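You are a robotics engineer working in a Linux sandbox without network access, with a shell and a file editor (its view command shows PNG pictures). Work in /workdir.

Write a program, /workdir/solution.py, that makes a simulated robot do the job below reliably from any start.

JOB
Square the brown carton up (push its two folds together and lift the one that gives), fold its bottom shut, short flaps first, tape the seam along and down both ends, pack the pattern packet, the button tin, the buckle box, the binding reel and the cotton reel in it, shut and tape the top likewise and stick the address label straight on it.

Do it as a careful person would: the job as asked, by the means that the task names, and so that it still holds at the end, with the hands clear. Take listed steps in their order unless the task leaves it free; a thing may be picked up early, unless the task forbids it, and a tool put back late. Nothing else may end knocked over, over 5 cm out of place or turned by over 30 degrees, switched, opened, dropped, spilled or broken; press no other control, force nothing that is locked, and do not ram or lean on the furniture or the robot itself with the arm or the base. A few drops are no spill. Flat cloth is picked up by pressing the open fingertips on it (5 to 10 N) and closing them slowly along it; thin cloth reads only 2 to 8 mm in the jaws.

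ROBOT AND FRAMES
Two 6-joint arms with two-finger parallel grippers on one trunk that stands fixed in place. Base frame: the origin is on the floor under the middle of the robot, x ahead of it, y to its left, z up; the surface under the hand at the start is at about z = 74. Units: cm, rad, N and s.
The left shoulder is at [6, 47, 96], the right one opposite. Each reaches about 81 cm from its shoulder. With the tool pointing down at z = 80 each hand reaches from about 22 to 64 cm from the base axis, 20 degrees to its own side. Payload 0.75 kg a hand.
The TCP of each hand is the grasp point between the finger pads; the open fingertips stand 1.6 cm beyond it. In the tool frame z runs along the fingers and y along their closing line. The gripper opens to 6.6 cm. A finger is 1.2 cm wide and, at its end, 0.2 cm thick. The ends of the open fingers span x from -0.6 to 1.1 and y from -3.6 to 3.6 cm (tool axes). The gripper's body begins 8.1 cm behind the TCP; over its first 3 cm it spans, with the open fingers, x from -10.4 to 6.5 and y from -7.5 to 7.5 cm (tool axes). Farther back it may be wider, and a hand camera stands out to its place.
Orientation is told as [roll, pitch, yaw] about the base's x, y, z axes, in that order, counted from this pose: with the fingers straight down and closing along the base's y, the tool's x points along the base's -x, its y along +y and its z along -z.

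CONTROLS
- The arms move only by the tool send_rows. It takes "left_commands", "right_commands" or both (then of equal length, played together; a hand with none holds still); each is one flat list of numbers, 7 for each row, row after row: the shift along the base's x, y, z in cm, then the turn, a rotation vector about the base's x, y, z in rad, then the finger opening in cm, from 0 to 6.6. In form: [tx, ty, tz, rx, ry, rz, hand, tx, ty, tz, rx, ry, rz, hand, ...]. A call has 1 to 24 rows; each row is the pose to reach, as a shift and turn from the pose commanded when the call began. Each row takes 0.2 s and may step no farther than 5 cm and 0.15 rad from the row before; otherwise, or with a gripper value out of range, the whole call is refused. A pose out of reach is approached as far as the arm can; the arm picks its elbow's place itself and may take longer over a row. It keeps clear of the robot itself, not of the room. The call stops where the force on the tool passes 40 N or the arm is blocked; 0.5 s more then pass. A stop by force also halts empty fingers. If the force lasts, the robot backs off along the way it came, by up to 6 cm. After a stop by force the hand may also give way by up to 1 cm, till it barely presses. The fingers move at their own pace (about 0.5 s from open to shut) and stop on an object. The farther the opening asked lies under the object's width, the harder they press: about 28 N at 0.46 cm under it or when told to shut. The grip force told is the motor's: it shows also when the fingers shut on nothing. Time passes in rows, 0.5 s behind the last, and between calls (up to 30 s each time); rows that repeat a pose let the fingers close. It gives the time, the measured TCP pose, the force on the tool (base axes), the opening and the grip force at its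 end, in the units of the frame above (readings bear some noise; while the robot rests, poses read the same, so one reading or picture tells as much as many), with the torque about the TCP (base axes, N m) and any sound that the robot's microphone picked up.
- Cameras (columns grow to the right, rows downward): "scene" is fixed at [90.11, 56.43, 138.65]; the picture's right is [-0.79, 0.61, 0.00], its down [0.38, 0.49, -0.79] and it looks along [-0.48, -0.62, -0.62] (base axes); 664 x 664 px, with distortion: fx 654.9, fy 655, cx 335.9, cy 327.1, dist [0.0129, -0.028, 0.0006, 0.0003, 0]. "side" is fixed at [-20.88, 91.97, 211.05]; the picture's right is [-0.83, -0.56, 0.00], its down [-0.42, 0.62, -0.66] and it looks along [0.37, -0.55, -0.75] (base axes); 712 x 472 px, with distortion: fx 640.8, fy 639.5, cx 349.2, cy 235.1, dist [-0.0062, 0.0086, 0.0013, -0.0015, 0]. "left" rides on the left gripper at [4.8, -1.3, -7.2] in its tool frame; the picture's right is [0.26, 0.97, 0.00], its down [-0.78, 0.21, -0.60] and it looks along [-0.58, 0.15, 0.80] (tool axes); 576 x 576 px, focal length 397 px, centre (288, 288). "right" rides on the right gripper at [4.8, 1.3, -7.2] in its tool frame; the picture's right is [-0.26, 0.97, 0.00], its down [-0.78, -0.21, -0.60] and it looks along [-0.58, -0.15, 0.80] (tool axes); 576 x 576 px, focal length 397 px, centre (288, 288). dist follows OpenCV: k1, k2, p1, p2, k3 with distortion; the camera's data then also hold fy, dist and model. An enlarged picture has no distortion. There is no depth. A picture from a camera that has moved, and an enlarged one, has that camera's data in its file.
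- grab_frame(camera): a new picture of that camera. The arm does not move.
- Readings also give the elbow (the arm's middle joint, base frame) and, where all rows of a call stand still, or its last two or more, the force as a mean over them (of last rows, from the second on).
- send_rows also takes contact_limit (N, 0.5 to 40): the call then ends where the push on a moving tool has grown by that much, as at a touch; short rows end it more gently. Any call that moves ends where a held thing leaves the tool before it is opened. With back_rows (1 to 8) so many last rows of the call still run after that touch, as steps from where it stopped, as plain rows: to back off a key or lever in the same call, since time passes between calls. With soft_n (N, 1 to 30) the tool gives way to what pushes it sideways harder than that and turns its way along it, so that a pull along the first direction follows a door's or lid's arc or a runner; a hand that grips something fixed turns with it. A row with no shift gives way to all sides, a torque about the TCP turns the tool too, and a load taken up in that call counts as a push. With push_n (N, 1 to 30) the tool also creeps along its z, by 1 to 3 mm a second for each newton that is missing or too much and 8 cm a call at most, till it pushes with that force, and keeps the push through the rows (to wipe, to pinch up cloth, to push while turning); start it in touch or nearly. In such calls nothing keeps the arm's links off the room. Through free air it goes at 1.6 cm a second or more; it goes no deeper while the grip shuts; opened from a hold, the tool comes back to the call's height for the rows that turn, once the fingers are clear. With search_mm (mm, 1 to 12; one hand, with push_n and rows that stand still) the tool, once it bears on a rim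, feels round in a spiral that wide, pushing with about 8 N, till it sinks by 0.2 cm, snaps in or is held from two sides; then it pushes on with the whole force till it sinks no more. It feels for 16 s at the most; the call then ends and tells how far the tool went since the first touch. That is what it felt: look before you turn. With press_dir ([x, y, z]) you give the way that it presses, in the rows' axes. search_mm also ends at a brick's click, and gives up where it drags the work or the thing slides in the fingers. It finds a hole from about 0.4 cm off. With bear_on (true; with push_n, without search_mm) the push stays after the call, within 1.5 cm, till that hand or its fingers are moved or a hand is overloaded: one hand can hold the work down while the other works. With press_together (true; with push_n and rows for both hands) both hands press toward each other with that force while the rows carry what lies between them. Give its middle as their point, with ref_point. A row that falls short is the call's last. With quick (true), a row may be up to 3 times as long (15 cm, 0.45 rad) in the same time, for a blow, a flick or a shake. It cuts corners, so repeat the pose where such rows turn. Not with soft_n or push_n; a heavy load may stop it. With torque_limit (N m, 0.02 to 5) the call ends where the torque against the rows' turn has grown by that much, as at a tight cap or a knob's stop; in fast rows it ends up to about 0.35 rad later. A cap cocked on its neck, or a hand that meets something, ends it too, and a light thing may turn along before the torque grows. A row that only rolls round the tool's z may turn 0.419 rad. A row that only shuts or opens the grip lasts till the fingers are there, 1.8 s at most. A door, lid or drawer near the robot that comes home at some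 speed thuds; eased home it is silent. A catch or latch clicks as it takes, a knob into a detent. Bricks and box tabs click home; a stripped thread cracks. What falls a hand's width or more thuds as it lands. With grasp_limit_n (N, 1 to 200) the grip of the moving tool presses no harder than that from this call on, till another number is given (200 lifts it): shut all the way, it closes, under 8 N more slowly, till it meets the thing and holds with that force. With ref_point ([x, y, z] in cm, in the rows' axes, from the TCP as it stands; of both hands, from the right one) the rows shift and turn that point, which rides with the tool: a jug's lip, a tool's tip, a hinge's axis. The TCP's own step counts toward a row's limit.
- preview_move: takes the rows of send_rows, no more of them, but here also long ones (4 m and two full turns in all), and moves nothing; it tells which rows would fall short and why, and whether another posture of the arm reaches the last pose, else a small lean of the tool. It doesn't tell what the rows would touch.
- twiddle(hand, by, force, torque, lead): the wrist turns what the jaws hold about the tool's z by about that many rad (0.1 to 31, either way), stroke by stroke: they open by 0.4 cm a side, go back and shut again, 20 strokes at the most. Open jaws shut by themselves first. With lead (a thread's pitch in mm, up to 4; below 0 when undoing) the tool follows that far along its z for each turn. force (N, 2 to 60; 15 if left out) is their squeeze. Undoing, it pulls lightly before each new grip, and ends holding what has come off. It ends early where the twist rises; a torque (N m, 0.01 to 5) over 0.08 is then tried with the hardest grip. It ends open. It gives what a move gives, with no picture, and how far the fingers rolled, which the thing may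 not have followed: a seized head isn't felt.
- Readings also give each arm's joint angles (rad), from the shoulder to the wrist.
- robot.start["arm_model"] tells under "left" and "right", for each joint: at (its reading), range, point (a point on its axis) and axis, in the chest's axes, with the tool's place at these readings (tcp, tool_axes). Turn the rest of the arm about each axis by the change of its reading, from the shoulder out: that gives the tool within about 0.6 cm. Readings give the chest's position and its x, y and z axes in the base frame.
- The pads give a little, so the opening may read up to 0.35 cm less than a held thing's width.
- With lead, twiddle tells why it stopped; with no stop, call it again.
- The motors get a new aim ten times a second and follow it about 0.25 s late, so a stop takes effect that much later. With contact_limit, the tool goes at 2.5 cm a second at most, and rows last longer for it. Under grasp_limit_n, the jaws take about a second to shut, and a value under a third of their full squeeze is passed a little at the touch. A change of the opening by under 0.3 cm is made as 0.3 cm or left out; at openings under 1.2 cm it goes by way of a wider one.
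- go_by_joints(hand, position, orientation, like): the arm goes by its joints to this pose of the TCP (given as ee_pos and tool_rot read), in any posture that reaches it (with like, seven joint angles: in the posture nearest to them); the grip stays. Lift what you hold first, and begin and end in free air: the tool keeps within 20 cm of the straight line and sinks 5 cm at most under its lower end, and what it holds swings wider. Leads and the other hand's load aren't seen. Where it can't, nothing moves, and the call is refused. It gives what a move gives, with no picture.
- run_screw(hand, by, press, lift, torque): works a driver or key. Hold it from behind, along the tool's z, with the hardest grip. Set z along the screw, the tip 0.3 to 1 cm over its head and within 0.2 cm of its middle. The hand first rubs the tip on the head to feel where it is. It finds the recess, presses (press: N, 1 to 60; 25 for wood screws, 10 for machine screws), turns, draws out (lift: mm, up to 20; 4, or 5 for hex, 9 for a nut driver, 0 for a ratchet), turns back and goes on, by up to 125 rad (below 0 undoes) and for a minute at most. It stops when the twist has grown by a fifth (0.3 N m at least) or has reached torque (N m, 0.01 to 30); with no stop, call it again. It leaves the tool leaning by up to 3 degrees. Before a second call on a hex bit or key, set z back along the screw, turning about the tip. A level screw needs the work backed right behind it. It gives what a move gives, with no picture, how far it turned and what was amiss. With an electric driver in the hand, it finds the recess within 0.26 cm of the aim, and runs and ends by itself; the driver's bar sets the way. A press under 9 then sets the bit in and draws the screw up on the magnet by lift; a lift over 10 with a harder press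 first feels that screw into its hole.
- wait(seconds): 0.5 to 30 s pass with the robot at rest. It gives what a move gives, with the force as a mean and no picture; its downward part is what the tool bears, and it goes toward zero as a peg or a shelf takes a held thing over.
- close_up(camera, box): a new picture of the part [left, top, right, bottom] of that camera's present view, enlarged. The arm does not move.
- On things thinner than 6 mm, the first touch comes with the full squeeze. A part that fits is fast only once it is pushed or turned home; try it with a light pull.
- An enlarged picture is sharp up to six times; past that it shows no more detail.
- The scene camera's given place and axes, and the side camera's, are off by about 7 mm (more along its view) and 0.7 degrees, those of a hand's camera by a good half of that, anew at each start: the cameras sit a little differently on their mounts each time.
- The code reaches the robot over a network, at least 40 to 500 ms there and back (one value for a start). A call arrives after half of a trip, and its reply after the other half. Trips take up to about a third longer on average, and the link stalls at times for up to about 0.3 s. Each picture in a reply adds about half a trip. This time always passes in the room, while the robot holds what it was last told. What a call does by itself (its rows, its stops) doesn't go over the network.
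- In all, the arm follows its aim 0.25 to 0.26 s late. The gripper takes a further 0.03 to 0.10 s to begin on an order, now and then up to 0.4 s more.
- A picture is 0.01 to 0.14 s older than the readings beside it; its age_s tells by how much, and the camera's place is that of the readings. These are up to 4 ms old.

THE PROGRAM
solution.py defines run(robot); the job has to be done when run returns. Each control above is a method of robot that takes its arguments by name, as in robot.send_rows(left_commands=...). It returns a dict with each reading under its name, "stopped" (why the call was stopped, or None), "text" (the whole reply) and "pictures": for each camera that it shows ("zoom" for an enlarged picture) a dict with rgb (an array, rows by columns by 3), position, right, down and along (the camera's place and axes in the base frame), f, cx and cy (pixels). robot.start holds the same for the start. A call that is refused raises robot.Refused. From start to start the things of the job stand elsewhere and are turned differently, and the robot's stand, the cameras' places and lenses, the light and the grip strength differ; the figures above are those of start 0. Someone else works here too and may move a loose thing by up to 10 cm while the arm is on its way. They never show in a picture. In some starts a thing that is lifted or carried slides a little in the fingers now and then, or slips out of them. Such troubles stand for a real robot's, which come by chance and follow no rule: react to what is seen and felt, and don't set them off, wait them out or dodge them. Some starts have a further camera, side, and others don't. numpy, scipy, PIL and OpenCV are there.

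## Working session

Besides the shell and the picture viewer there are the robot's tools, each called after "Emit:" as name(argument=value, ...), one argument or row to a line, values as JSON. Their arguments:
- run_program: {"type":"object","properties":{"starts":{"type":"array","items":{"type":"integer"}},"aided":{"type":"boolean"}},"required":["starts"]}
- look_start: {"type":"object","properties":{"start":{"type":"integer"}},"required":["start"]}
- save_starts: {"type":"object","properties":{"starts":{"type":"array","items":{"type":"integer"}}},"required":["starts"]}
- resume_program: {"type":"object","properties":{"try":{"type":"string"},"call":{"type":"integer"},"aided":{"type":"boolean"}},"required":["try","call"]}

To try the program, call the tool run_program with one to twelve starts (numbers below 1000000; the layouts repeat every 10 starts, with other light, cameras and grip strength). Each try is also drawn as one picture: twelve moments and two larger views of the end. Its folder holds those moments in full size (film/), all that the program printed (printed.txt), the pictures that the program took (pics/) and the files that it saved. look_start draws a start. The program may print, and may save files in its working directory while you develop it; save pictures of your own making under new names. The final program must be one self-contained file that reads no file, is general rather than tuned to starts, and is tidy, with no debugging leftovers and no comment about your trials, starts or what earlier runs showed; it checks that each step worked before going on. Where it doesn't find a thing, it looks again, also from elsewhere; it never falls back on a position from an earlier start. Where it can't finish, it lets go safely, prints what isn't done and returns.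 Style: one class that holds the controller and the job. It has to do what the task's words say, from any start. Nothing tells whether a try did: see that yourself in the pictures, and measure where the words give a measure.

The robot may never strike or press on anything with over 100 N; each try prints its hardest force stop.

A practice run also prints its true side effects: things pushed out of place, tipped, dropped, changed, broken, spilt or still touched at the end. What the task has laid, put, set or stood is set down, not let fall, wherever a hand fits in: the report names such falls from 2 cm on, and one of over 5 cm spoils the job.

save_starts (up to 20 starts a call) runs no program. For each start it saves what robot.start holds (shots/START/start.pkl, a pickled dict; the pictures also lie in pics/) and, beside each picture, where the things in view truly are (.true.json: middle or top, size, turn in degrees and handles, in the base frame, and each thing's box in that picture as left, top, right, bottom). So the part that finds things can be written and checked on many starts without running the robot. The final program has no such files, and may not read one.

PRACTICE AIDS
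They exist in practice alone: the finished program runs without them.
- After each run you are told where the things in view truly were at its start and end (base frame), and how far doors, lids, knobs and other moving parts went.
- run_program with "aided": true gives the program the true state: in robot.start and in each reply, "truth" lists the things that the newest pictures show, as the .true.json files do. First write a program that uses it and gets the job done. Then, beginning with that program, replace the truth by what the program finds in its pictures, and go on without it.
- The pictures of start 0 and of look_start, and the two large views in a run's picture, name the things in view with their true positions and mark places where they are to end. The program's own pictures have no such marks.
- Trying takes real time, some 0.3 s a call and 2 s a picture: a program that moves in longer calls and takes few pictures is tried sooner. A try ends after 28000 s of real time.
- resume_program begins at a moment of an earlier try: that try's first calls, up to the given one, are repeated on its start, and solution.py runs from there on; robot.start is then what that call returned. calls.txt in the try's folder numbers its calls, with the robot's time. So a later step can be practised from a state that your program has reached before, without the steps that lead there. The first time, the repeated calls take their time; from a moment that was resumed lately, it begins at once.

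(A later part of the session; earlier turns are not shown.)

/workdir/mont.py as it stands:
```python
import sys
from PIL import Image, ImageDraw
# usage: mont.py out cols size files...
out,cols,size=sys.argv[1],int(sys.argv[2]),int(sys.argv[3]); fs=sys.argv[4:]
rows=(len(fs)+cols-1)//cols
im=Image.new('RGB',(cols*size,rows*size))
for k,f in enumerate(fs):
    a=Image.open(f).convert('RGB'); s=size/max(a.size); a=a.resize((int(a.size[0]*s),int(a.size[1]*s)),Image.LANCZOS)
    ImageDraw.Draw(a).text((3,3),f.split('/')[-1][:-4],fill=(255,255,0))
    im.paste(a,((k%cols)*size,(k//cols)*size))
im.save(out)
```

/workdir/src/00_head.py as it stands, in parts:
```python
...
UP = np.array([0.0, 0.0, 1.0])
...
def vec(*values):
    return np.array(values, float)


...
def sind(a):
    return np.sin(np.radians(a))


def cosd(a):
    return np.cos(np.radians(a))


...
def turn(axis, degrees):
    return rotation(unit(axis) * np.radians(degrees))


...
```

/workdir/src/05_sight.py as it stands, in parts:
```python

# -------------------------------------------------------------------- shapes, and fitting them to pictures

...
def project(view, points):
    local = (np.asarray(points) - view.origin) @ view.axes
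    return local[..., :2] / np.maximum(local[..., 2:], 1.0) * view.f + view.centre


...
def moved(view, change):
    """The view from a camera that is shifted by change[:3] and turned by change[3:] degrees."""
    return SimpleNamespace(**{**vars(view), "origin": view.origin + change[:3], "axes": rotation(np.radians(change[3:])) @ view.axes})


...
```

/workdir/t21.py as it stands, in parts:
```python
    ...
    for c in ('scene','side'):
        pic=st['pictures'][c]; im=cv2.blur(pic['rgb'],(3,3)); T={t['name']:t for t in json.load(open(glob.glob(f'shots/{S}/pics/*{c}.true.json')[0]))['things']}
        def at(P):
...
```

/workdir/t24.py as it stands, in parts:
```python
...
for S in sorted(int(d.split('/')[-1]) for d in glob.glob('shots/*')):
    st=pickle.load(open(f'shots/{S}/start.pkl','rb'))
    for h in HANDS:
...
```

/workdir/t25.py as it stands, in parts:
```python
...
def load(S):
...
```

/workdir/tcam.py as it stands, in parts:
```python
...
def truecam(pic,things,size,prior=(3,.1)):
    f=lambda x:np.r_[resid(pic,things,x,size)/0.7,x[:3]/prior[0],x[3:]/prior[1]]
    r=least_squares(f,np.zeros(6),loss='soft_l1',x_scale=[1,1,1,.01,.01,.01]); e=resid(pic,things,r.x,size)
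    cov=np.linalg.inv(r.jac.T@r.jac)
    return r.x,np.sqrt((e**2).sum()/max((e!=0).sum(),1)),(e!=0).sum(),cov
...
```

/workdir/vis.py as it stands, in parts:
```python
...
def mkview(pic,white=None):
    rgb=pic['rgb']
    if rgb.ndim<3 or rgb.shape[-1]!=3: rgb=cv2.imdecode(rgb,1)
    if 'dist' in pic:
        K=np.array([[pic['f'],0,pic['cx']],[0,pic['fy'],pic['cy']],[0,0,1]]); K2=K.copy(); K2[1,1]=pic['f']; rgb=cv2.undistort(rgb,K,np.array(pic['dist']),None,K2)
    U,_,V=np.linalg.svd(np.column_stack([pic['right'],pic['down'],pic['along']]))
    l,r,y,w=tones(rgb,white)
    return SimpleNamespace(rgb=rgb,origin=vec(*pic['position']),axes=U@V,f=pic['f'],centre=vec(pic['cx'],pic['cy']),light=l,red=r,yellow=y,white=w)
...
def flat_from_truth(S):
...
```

View /workdir/v/m.png

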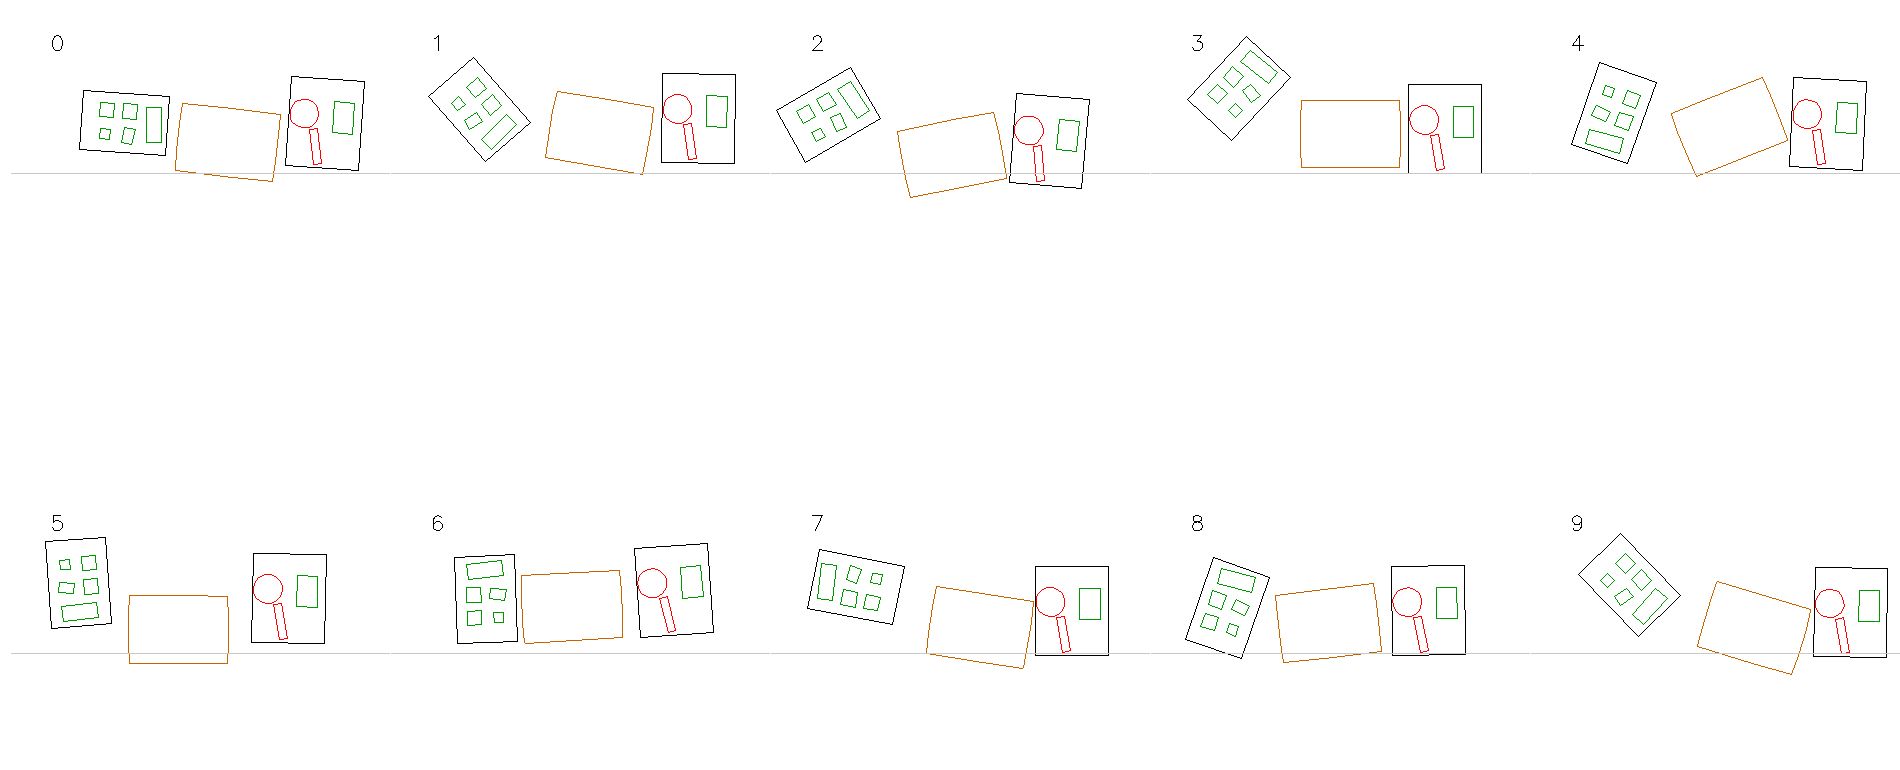

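```bash
cd /workdir && cat > t29.py <<'E'
from vis import *
ims=[]
X,Y=np.meshgrid(np.arange(85,10,-0.33),np.arange(65,-75,-0.33),indexing='ij'); P=np.stack([X,Y,0*X+74],-1)
for S in (0,1,2,3,4,5,6,7,8,9):
    st=pickle.load(open(f'shots/{S}/start.pkl','rb')); W=[]
    for c in ('side','scene'):
        v=mkview(st['pictures'][c]); T=json.load(open(glob.glob(f'shots/{S}/pics/*{c}.true.json')[0]))['things']
        x=tcam.truecam(st['pictures'][c],T,v.rgb.shape[1::-1],(0.7,.012))[0]; v=moved(v,np.r_[x[:3],np.degrees(x[3:])])
        uv=project(v,P).astype(np.float32)-.5; W.append(cv2.remap(v.rgb,uv[...,0],uv[...,1],cv2.INTER_LINEAR))
    im=np.where((W[0].max(2)>90)[...,None],W[0],np.maximum(W[0],W[1])).copy()
    for x in (20,30,40,50,60,70): im[int((85-x)/0.33),::4]=(255,0,255)
    for y in (-40,-20,0,20,40): im[::4,int((65-y)/0.33)]=(255,0,255)
    cv2.putText(im,str(S),(5,25),0,0.9,(255,0,0),2); ims.append(im)
ims+=[0*im]*2
cv2.imwrite('v/m.png',np.vstack([np.hstack(ims[i:i+4]) for i in (0,4,8)])[...,::-1])
E
python3 t29.py
```

```text
(no output)
```

View /workdir/v/m.png

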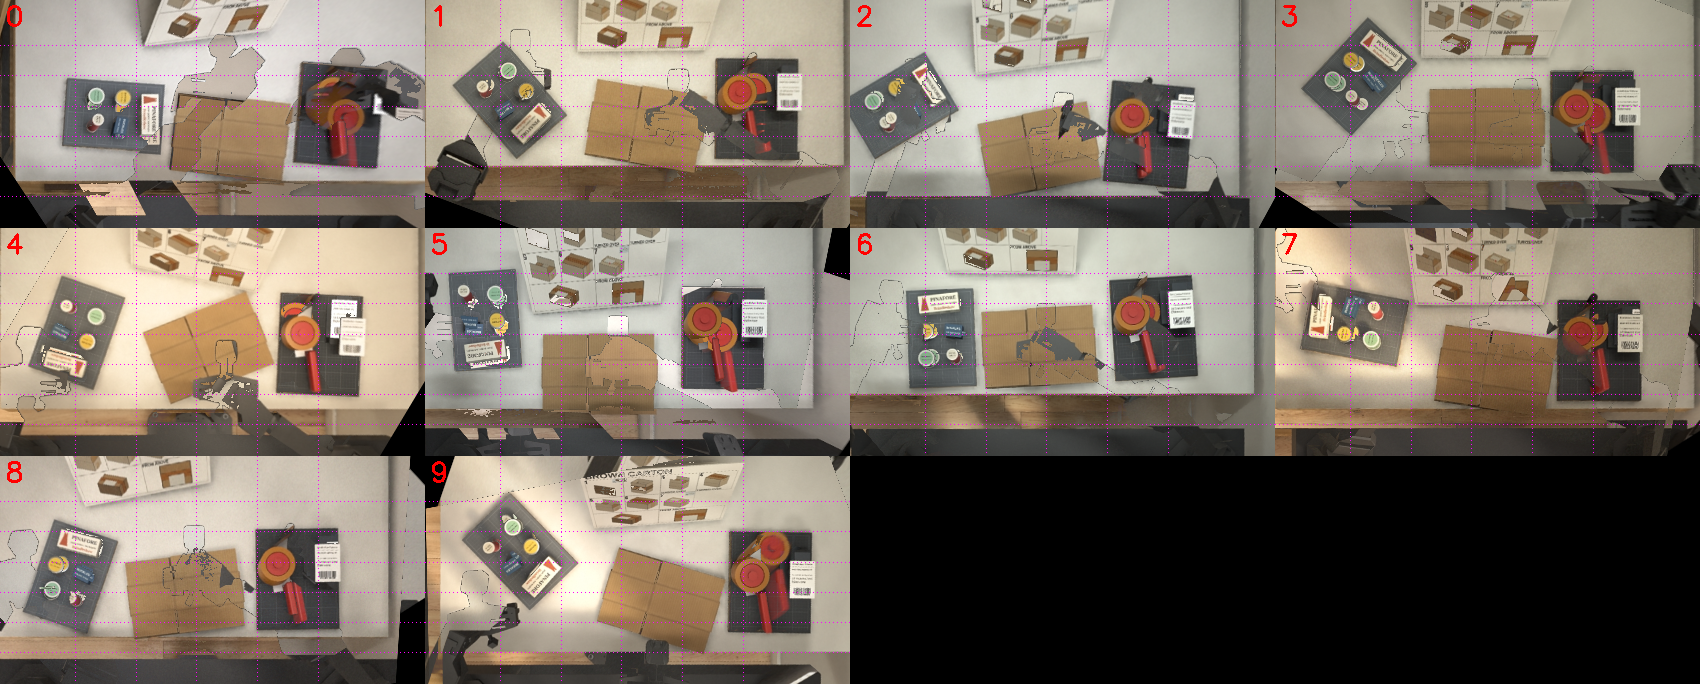

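```bash
cd /workdir
cat > t30.py <<'E'
from vis import *
np.set_printoptions(precision=2,suppress=True,linewidth=220)
ST={}
def starts():
    for S in sorted(int(d.split('/')[-1]) for d in glob.glob('shots/*')):
        st=pickle.load(open(f'shots/{S}/start.pkl','rb')); V={}; U=flat_from_truth(S%10)[2]
        for c in ('scene','side'):
            v=mkview(st['pictures'][c]); T=json.load(open(glob.glob(f'shots/{S}/pics/*{c}.true.json')[0]))['things']
            x=tcam.truecam(st['pictures'][c],T,v.rgb.shape[1::-1],(0.7,.012))[0]; V[c]=moved(v,np.r_[x[:3],np.degrees(x[3:])]); V[c].seen={t['name'] for t in T if 'box' in t}
        L=U['address label']; R=turn(UP,L['yaw']+91); U['red tape gun']=dict(centre=(vec(*L['centre'])+R@vec(-2.7,13,-4.6)).tolist(),yaw=L['yaw']+100)
        yield S,V,U
if __name__=='__main__':
  for S,V,U in starts():
    for c,v in V.items():
        def at(tag,n,off):
            t=U[n]; P=vec(*t['centre'])+np.array(off)@turn(UP,t['yaw']).T; uv=project(v,P).astype(int)
            if (uv<0).any() or (uv>=v.light.shape[::-1]).any() or (n not in v.seen and 'gun' not in n): return
            x=np.median([a[uv[:,1],uv[:,0]] for a in(v.light,v.red,v.yellow)],1); ST.setdefault(tag,[]).append(x)
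        ring=lambda r,z,c=(0,0):[(c[0]+r*cosd(a),c[1]+r*sind(a),z) for a in range(0,360,30)]
        at('tin top','button tin',ring(1.5,1.2)); at('tin rim','button tin',ring(2.5,1.2)); at('reel top','binding reel',ring(1.4,1.1)); at('reel rim','binding reel',ring(2.35,1.1))
        at('box','buckle box',ring(1.5,1.1)); at('cotton top','cotton reel',ring(1,2.5)); at('packet','pattern packet',[(x,y,1) for x in(-5,-2,2,5.5) for y in(-2.3,0,2.3)])
        at('board','button tin',ring(4,-1.2)); at('label','address label',ring(3,0)); at('roll','red tape gun',ring(4.6,2.4,(3.75,1))); at('hub','red tape gun',ring(2,2.6,(3.75,1))); at('handle','red tape gun',[(x,-1.75,1.5) for x in range(-14,-3)])
        at('toolboard','red tape gun',[(x,-7,-2.9) for x in range(-14,-6)])
  for k,v in ST.items(): v=np.array(v); print(f'{k:11s}',len(v),*[np.percentile(v[:,i],[8,50,92]) for i in range(3)])
E
python3 t30.py; python3 mont.py v/m.png 4 450 runs/053_start15/pics/{222,248,271,295}_left.png runs/059_start15/pics/0{23,51}_left.png shots/{7,4}/pics/000_right.png
```

```text
tin top     59 [0.68 0.75 0.83] [0.09 0.16 0.18] [0.57 0.72 0.81]
tin rim     59 [0.45 0.56 0.83] [-0.01  0.02  0.06] [-0.03  0.05  0.2 ]
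reel top    59 [0.34 0.75 0.83] [-0.23 -0.22 -0.1 ] [0.09 0.14 0.16]
reel rim    59 [0.59 0.95 1.02] [-0.07 -0.04 -0.01] [-0.02  0.    0.02]
box         57 [0.29 0.46 0.5 ] [-0.25 -0.22 -0.04] [-0.23 -0.21 -0.05]
cotton top  57 [0.84 0.94 1.01] [-0.    0.02  0.03] [0.03 0.05 0.06]
packet      60 [0.44 1.01 1.07] [-0.01  0.01  0.03] [0.   0.03 0.04]
board       59 [0.38 0.42 0.47] [-0.06 -0.05 -0.01] [-0.08 -0.06 -0.03]
label       60 [0.32 0.98 1.03] [-0.03 -0.01  0.01] [-0.05 -0.03 -0.02]
roll        60 [0.2  0.52 0.57] [0.05 0.38 0.41] [0.03 0.67 0.78]
hub         60 [0.17 0.45 0.52] [0.03 0.92 1.06] [0.   0.05 0.11]
handle      60 [0.26 0.46 0.54] [0.02 0.88 1.03] [-0.01  0.05  0.08]
toolboard   60 [0.25 0.31 0.44] [-0.05 -0.01  1.11] [-0.07 -0.04  0.12]
```

View /workdir/v/m.png

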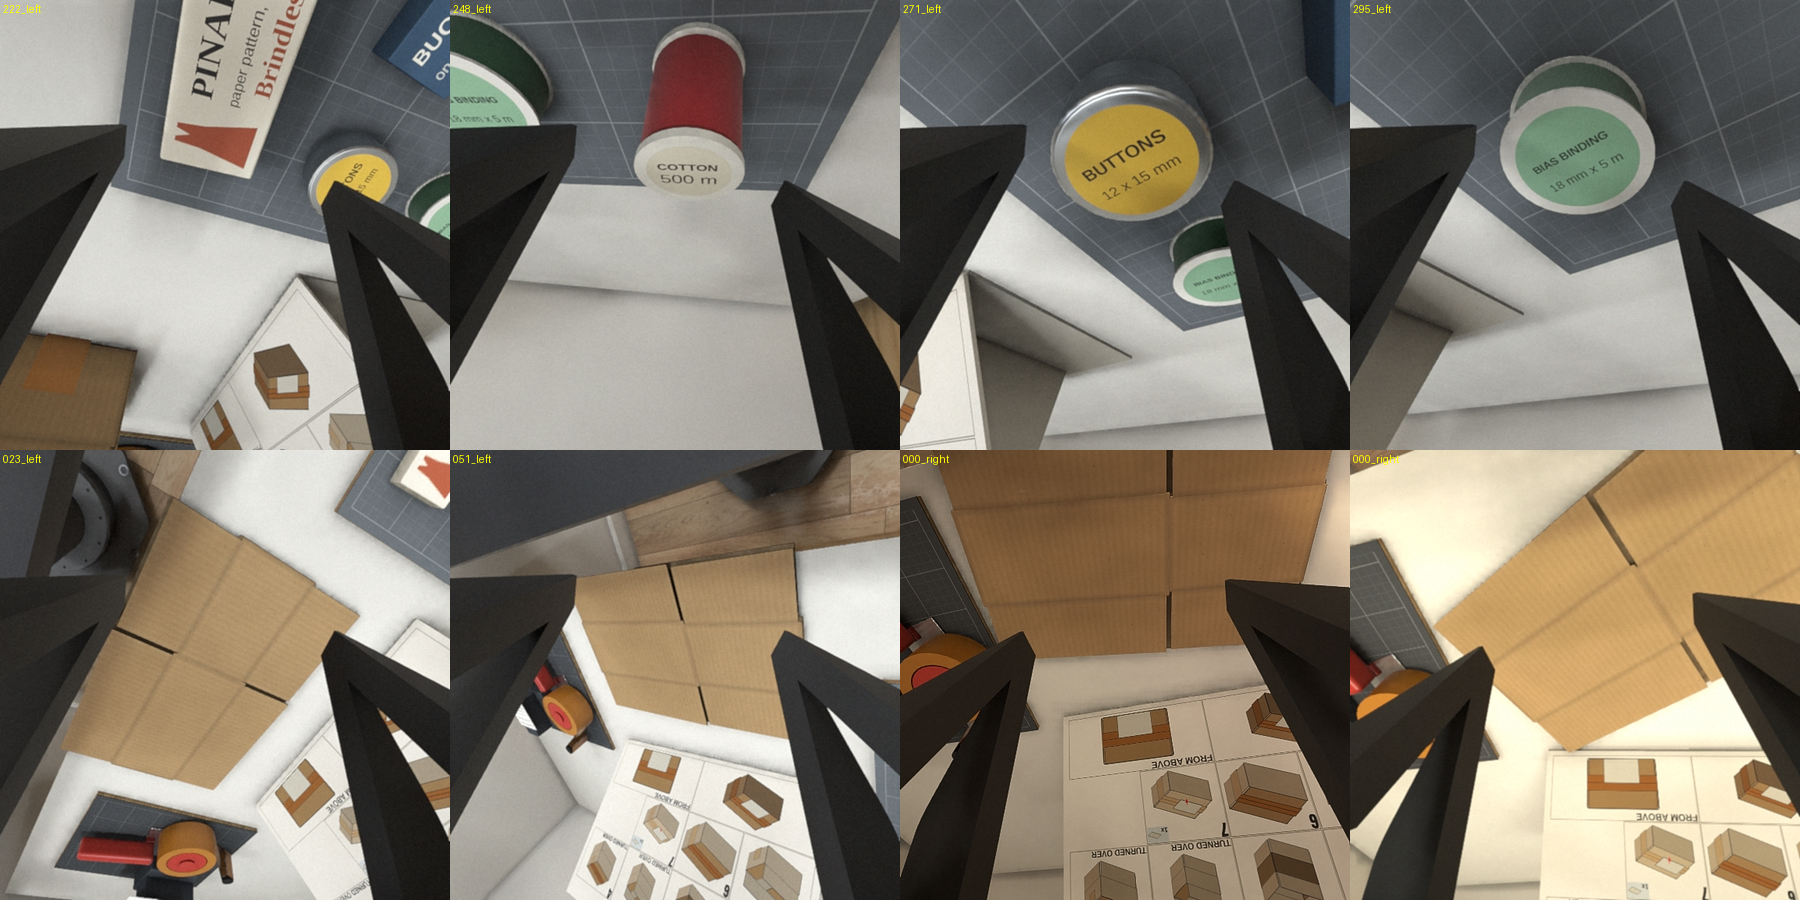

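```bash
cd /workdir; ls; ls src; wc -l src/*.py; cat mk.sh; cat lg.sh
```

```text
base.py
dry.py
exp.py
fake.py
fit2.py
fit3.pkl
fit3.py
fit4.py
fitk.py
geo.py
keys
kin.py
last.sh
lastn.sh
lastz.sh
lg.sh
lib.py
log.txt
mk.sh
mkkeys.py
mont.py
old
pics
reach.py
rec.pkl
runs
shots
solution.py
src
start0
t1.py
t10.py
t11.py
t12.py
t13.py
t14.py
t15.py
t16.py
t17.py
t18.py
t18b.py
t19.py
t2.py
t20.py
t21.py
t22.py
t23.py
t24.py
t25.py
t26.py
t27.py
t28.py
t29.py
t3.py
t30.py
t4.py
t5.py
t6.py
t7.py
t8.py
t9.py
tcam.py
v
vis.py
00_head.py
05_sight.py
09_class.py
10_motion.py
30_square.py
40_turn.py
50_tape.py
60_flip.py
70_pack.py
90_dev.py
  163 src/00_head.py
  174 src/05_sight.py
    5 src/09_class.py
  169 src/10_motion.py
   81 src/30_square.py
  122 src/40_turn.py
   85 src/50_tape.py
   38 src/60_flip.py
   56 src/70_pack.py
  106 src/90_dev.py
  999 total
#!/bin/bash
cd /workdir; cat src/[0-9]*.py exp.py > solution.py; python3 -c "import solution"
#!/bin/bash
# logs of the newest run
n=$(ls runs | tail -1 | cut -d_ -f1); for d in runs/${n}_*; do echo "# $d"; sed 's/  */ /g; s/\[ /[/g; s/ \]/]/g' $d/log.txt; grep -A8 Traceback $d/printed.txt; done
```

```bash
cd /workdir; cat src/00_head.py src/05_sight.py src/09_class.py
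```

```text
"""Square a flat carton, tape its bottom, pack it, tape its top and label it, with two arms."""
import re
from types import SimpleNamespace

import cv2
import numpy as np
from scipy.optimize import least_squares
from scipy.spatial.transform import Rotation

HANDS = ("left", "right")
UP = np.array([0.0, 0.0, 1.0])
TABLE = 74.0

# Arm: shoulder places, link lengths (cm), joint ranges (rad) and joint stiffness (N m / rad).
SHOULDER = {"left": np.array([6.0, 47.0, 96.0]), "right": np.array([6.0, -47.0, 96.0])}
MIRROR = {"left": -1.0, "right": 1.0}
UPPER_ARM, FOREARM, HAND, ELBOW_OFFSET = 30.594, 30.0, 19.97, np.arctan2(6, 30)
JOINT_RANGE = np.array([[-3.054, 3.054], [-1.815, 1.2217], [0.035, 3.1067],
                        [-3.054, 3.054], [-1.8326, 2.199], [-3.054, 3.054]])
STIFFNESS = np.array([76.0, 150.0, 230.0, 65.0, 100.0, 15.0])
# Droop of each joint (mrad) for a cm of lever of elbow, wrist, hand and hand camera, and its friction (mrad, share of droop).
WEIGHT = np.array([[0, 0, 0, 0], [0.172, 0.349, 0.37, -0.09], [0, 0.283, 0, 0],
                   [0, 0, 0.97, -0.04], [0, 0, 0.72, -0.19], [0, 0, 0, 0.48]])
FRICTION = np.array([[4.8, 2.1, 2.0, 3.2, 2.6, 6.3], [0, 0.53, 0.88, 0.07, 0.11, 0]])
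TIP, EDGE, OPEN, SPREAD = 1.6, 0.6, 6.6, 5.0
# A finger's faces near its end: where they lie in the tool's x and, from the opening, in its y, and how they slope.
FINGER_X, FINGER_Y = [(-0.1, -0.4), (0.88, 0.19)], [(0, 0.12), (0.15, 0.47)]
# How far the six joints (degrees), a hand camera's place (cm) and its axes (degrees) may be from what is read.
ARM_SPREAD = [1.3, 0.7, 0.7, 3, 1.5, 3, 0.35, 0.35, 0.35, 0.4, 0.4, 0.4]

# Points that outline a hand, in tool axes from the TCP.
OUTLINE = np.array([(x, side * y, z) for side in (-1, 1) for x, y, z in [
    (0, 3.6, 1.6), (0, 0.5, 1.6), (1.8, 4.5, -3), (-1.8, 4.5, -3), (2.8, 7.5, -8.1), (-2.8, 7.5, -8.1), (2.8, 7.5, -12),
    (-2.8, 7.5, -12), (6.5, 2.3, -6.5), (6.5, 2.3, -9), (-7, 2.2, -9), (-10.4, 2.2, -10), (-10.4, 2.2, -14),
    (3.5, 3.5, -16), (-3.5, 3.5, -16), (3.5, 3.5, -23), (-3.5, 3.5, -23)]])

# Carton, between its creases.
LONG, WIDE, HIGH, FLAP, CARD, SLOT = 22.0, 15.0, 10.1, 7.5, 0.35, 0.7

# Tape gun, in its own axes: x from handle to roller, z along the roller.
ROLLER, ROLLER_RADIUS, HANDLE = np.array([14.25, -5.0, 0.0]), 1.15, np.array([-5.2, -1.7, 0.0])
GUN_OUTLINE = np.array([(x, y, z) for z in (-2.9, 2.9) for x, y in [(15.4, -6.2), (15.4, -2.5), (8, 5), (3.7, 6.3), (-2, 3), (-15.3, -1.7)]])

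# The goods: size, where they are gripped (from their middle), their place in the carton (along it, above its floor)
# and the lean of the hand that puts them there. The tall stack stays clear of the short flaps' sweep.
GOODS = {"pattern packet": ((13.0, 5.6, 2.0), -2.3, 3.3, 0.0, 6), "cotton reel": ((3.6, 3.6, 5.0), 0, -6.8, 0.0, 30),
         "button tin": ((5.4, 5.4, 2.4), 0, 0.4, 2.0, 12), "binding reel": ((5.2, 5.2, 2.2), 0, 0.4, 4.4, 15),
         "buckle box": ((5.6, 4.0, 2.2), 0, 0.4, 6.6, 15)}


def vec(*values):
    return np.array(values, float)


def unit(v):
    return np.asarray(v, float) / np.linalg.norm(v)


def sind(a):
    return np.sin(np.radians(a))


def cosd(a):
    return np.cos(np.radians(a))


def heading(a):
    """The level unit vector at an azimuth in degrees."""
    return vec(cosd(a), sind(a), 0)


def azimuth(v):
    return np.degrees(np.arctan2(v[1], v[0]))


def rotation(rotvec):
    return Rotation.from_rotvec(rotvec).as_matrix()


def turn(axis, degrees):
    return rotation(unit(axis) * np.radians(degrees))


def rotvec(R):
    return Rotation.from_matrix(R).as_rotvec()


def tool_axes(z, y):
    """Tool axes with the fingers along z and their closing line as near to y as it gets."""
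    z = unit(z)
    y = unit(y - z * (y @ z))
    return np.column_stack([np.cross(y, z), y, z])


def about_y(a):
    c, s = np.cos(a), np.sin(a)
    return np.array([[c, 0, s], [0, 1, 0], [-s, 0, c]])


def about_z(a):
    c, s = np.cos(a), np.sin(a)
    return np.array([[c, -s, 0], [s, c, 0], [0, 0, 1]])


def forward(hand, q):
    """The TCP's place and axes at the six joint angles q."""
    m = MIRROR[hand]
    waist = about_z(m * q[0])
    fore = waist @ about_y(q[1] + q[2])
    R = fore @ about_z(m * q[3]) @ about_y(q[4]) @ about_z(m * q[5])
    upper = waist @ about_y(q[1] + ELBOW_OFFSET)
    return SHOULDER[hand] + upper[:, 2] * UPPER_ARM + fore[:, 2] * FOREARM + R[:, 2] * HAND, R


def stretch(hand, p, R):
    """How far the wrist is from the shoulder with the tool at this pose."""
    return np.linalg.norm(p - R[:, 2] * HAND - SHOULDER[hand])


def postures(hand, p, R):
    """The two sets of joint angles that reach a pose, or come nearest to it."""
    m = MIRROR[hand]
    w = p - R[:, 2] * HAND - SHOULDER[hand]
    waist = np.arctan2(w[1], w[0])
    bend = np.arccos(np.clip((w @ w - UPPER_ARM ** 2 - FOREARM ** 2) / (2 * UPPER_ARM * FOREARM), -1, 0.995))
    lift = np.arctan2(np.hypot(w[0], w[1]), w[2]) - np.arctan2(FOREARM * np.sin(bend), UPPER_ARM + FOREARM * np.cos(bend))
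    M = (about_z(waist) @ about_y(lift + bend)).T @ R
    roll, pitch, spin = np.arctan2(M[1, 2], M[0, 2]), np.arccos(np.clip(M[2, 2], -1, 1)), np.arctan2(M[2, 1], -M[2, 0])
    arm = [m * waist, lift - ELBOW_OFFSET, bend + ELBOW_OFFSET]
    return (vec(*arm, m * roll, pitch, m * spin),
            vec(*arm, m * (roll - np.copysign(np.pi, roll)), -pitch, m * (spin - np.copysign(np.pi, spin))))


def room(q):
    """The least distance of a joint from the end of its range."""
    return min((q - JOINT_RANGE[:, 0]).min(), (JOINT_RANGE[:, 1] - q).min())


def nearest_posture(hand, p, R, near):
    return min(postures(hand, p, R), key=lambda q: np.abs(q - near).sum())


def yielding(hand, q):
    """The joints' droop under the arm's own weight, and their give for a force and a torque (N, N cm) at the TCP, in rad."""
    def marks(q):
        p, R = forward(hand, q)
        spin = R @ axes.T
        return vec(*p, spin[2, 1], spin[0, 2], spin[1, 0],
                   UPPER_ARM * np.cos(q[1] + ELBOW_OFFSET), p[2] - R[2, 2] * HAND, R[2, 2] * 10, R[2, 0] * 10)

    axes = forward(hand, q)[1]
    slopes = (np.array([marks(q + 1e-5 * e) for e in np.eye(6)]) - marks(q)) / 1e-5
    return -(slopes[:, 6:] * WEIGHT).sum(axis=1) / 1000, slopes[:, :6] / STIFFNESS[:, None] / 100


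def wrench(force, lever=np.zeros(3)):
    """A force that acts at `lever` from the TCP, with its torque."""
    return vec(*force, *np.cross(lever, force))


def at_tip(point, R, edge=0.0, side=0.0):
    """The TCP pose that puts the fingertips' middle at a point, or a spot beside it along the tool's x and y."""
    return point - R @ vec(edge, side, TIP), R


# -------------------------------------------------------------------- shapes, and fitting them to pictures

CUBE = np.array([(x, y, z) for x in (-0.5, 0.5) for y in (-0.5, 0.5) for z in (-0.5, 0.5)])


def block(centre, axes, size):
    return centre + CUBE * size @ np.transpose(axes)


def disc(centre, axes, diameter, height):
    ring = [(cosd(a) * diameter / 2, sind(a) * diameter / 2, z * height) for a in range(0, 360, 15) for z in (-0.5, 0.5)]
    return centre + np.array(ring) @ np.transpose(axes)


def carton_plates(centre, along, top, shear=90.0, upper=(0, 0, 0, 0), lower=(0, 0, 0, 0)):
    """The walls and flaps of the carton. Flaps are told by how far they are folded in: front, left, back, right."""
    across = np.cross(top, along)
    slant = across * sind(shear) - along * cosd(shear)
    plates = []
    for i, (way, length, out) in enumerate([(along, LONG, -slant * WIDE), (slant, WIDE, along * LONG),
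                                            (-along, LONG, slant * WIDE), (-slant, WIDE, -along * LONG)]):
        normal, middle = np.cross(way, top), centre + out / 2
        plates.append(block(middle + normal * CARD / 2, np.transpose([way, top, normal]), (length, HIGH, CARD)))
        for end, angle in ((top, upper[i]), (-top, lower[i])):
            flap, face = end * cosd(angle) - normal * sind(angle), normal * cosd(angle) + end * sind(angle)
            hinge = middle + end * (HIGH / 2 - CARD * (i % 2))
            plates.append(block(hinge + flap * FLAP / 2 + face * CARD / 2, np.transpose([way, flap, face]), (length - SLOT, FLAP, CARD)))
    return plates


def project(view, points):
    local = (np.asarray(points) - view.origin) @ view.axes
    return local[..., :2] / np.maximum(local[..., 2:], 1.0) * view.f + view.centre


def onto(view, pixels, height):
    """Where the rays through pixels meet a level plane."""
    rays = np.insert((np.asarray(pixels, float) - view.centre) / view.f, 2, 1, axis=-1) @ view.axes.T
    return view.origin + rays * (height - view.origin[2]) / rays[..., 2:]


def moved(view, change):
    """The view from a camera that is shifted by change[:3] and turned by change[3:] degrees."""
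    return SimpleNamespace(**{**vars(view), "origin": view.origin + change[:3], "axes": rotation(np.radians(change[3:])) @ view.axes})


def outside(view, solids, pixels):
    """How far pixels lie outside the outline of convex solids, in cm at the solids."""
    distance = np.full(len(pixels), np.inf)
    for solid in solids:
        flat = project(view, solid)
        hull = flat[cv2.convexHull(flat.astype(np.float32), returnPoints=False)[:, 0]]
        sides = np.roll(hull, -1, axis=0) - hull
        normals = sides[:, ::-1] * (1, -1) / (np.hypot(*sides.T)[:, None] + 1e-9)
        distance = np.minimum(distance, (normals @ pixels.T - (normals * hull).sum(axis=1)[:, None]).max(axis=0))
    return distance * np.linalg.norm(np.mean([s[0] for s in solids], axis=0) - view.origin) / view.f


def grown(mask, pixels):
    """A mask widened, or below zero narrowed, by so many pixels."""
    size = 2 * abs(int(pixels)) + 1
    return (cv2.dilate if pixels > 0 else cv2.erode)(mask.astype(np.uint8), np.ones((size, size), np.uint8)) > 0


def cleaned(mask, pixels=1):
    return grown(grown(mask, -pixels), pixels)


def covered(view, solids, margin=0.0):
    """The pixels that solids cover, with a margin in cm."""
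    mask = np.zeros(view.light.shape, np.uint8)
    for solid in solids:
        if ((solid - view.origin) @ view.axes[:, 2]).min() > 1:
            cv2.fillConvexPoly(mask, cv2.convexHull(np.clip(project(view, solid), -1e4, 1e4).round().astype(np.int32)), 1)
    return grown(mask, margin * view.f / np.linalg.norm(solids[0][0] - view.origin))


def evidence(view, thing, backdrop, near, count=250):
    """Sample pixels of a thing, of the backdrop and of the border between them; other pixels tell nothing."""
    def sample(mask, count):
        pixels = np.argwhere(mask & near)[:, ::-1] + 0.5
        return pixels[np.random.default_rng(0).permutation(len(pixels))[:count]]

    inward, outward = (cv2.distanceTransform((~mask).astype(np.uint8), cv2.DIST_L2, 3) for mask in (thing, backdrop))
    border = (inward + outward < 4.5) & (np.abs(inward - outward) < 1.1)
    return sample(border, count), sample(thing, count), sample(backdrop, count)


def misfit(view, solids, samples):
    border, thing, backdrop = np.split(outside(view, solids, np.vstack(samples)), np.cumsum([len(s) for s in samples[:2]]))
    return np.concatenate([border, np.maximum(thing, 0), np.minimum(backdrop, 0)])


def fit(misses, guess, spread, scales=(1.5, 0.5, 0.15), start=None):
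    """The values near a guess that make the misses least, with ever less regard for large misses."""
    guess, spread = vec(*guess), vec(*spread)

    def residuals(x, scale):
        miss = misses(guess + x * spread) / scale
        return np.concatenate([miss / np.sqrt(1 + miss ** 2) / 2, x])

    def slopes(x, scale):
        return (np.array([residuals(x + 1e-4 * e, scale) for e in np.eye(len(x))]) - residuals(x, scale)).T / 1e-4

    x = np.zeros(len(guess)) if start is None else (start - guess) / spread
    for scale in scales:
        x = least_squares(residuals, x, slopes, args=(scale,), method="lm", ftol=1e-3, xtol=1e-3, max_nfev=25).x
    return guess + x * spread


def tones(rgb, white=None):
    """Brightness, redness and yellowness of each pixel, against the white of the table."""
    colour = cv2.GaussianBlur(rgb.astype(np.float32), (0, 0), 0.8) + 2
    light, tint = colour.mean(axis=2), np.log(colour[..., :2] / colour[..., 1:])
    if white is None:
        plain = np.abs(tint).sum(axis=2) < 0.35
        white = np.median(tint[plain & (light >= np.percentile(light[plain], 75))], axis=0)
    return light / np.percentile(light, 97), tint[..., 0] - white[0], tint[..., 1] - white[1], white


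def card_masks(view):
    """The pixels that show card, and those that show table, wall or floor."""
    light, red, yellow = view.light, view.red, view.yellow
    card = (red > 0.12) & (yellow > 0.21) & (yellow > 1.25 * red) & (yellow < 0.6) & (light > 0.12)
    bare = (red + yellow < 0.24) & (light > 0.45)
    floor = (red > 0.08) & (red < 0.3) & (yellow < 1.25 * red) & (light > 0.25)
    return cleaned(card), cleaned(bare) | cleaned(floor, 2)


def lying(x, y, yaw, shear=2.0):
    """The carton on its front wall, whose middle is at x, y; `yaw` points along that wall to the left."""
    along = heading(yaw)
    centre = vec(x, y, TABLE + CARD) + (UP * sind(shear) - along * cosd(shear)) * WIDE / 2
    return carton_plates(centre, along, np.cross(along, UP), shear)


def fingers(gap):
    """The ends of the two fingers, in tool axes."""
    return [np.array([(x + back * slope, side * (gap / 2 + y + back * flare), TIP - back)
                      for back in (0, 2.5) for x, slope in FINGER_X for y, flare in FINGER_Y]) for side in (-1, 1)]


def carried(view, p, R):
    """A view given in tool axes, with the tool at a pose."""
    return SimpleNamespace(**{**vars(view), "origin": p + R @ view.origin, "axes": R @ view.axes})


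def arm_errors(series, carton):
    """Joint offsets and camera mounts of both arms, and the flat carton's place, from each hand's views of it."""
    def placed(hand, view, errors):
        return carried(moved(view, errors[6:]), *forward(hand, view.joints + np.radians(errors[:6])))

    def misses(x):
        plates, parts = lying(*x[:3]), []
        for hand, errors in zip(HANDS, x[3:].reshape(2, -1)):
            parts += [misfit(placed(hand, view, errors), plates, view.samples) for view in series[hand]]
            parts.append(3 * misfit(moved(series[hand][0], errors[6:]), fingers(OPEN), tips[hand]))
        return np.concatenate(parts)

    tips = {}
    for hand, views in series.items():
        light = np.max([view.light for view in views], axis=0)
        near = covered(views[0], [block(finger[:4].mean(axis=0), np.eye(3), 2.6) for finger in fingers(OPEN)])
        border, _, backdrop = evidence(views[0], cleaned(light < 0.38), cleaned(light > 0.48), near, 150)
        tips[hand] = (border, border[:0], backdrop)
    x = vec(*carton, *np.zeros(24))
    for margin, scales in ((5, (3, 1.2, 0.5)), (1, (0.25, 0.1))):
        for hand, errors in zip(HANDS, x[3:].reshape(2, -1)):
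            for view in series[hand]:
                view.samples = evidence(view, *card_masks(view), covered(placed(hand, view, errors), lying(*x[:3]), margin), 150)
        x = fit(misses, vec(*carton, *np.zeros(24)), [3, 3, 3] + ARM_SPREAD * 2, scales, x)
    return x[:3], dict(zip(HANDS, x[3:].reshape(2, -1))), np.mean(np.abs(misses(x)) > 0.3)


class Trouble(Exception):
    """A step did not work and could not be mended."""
```

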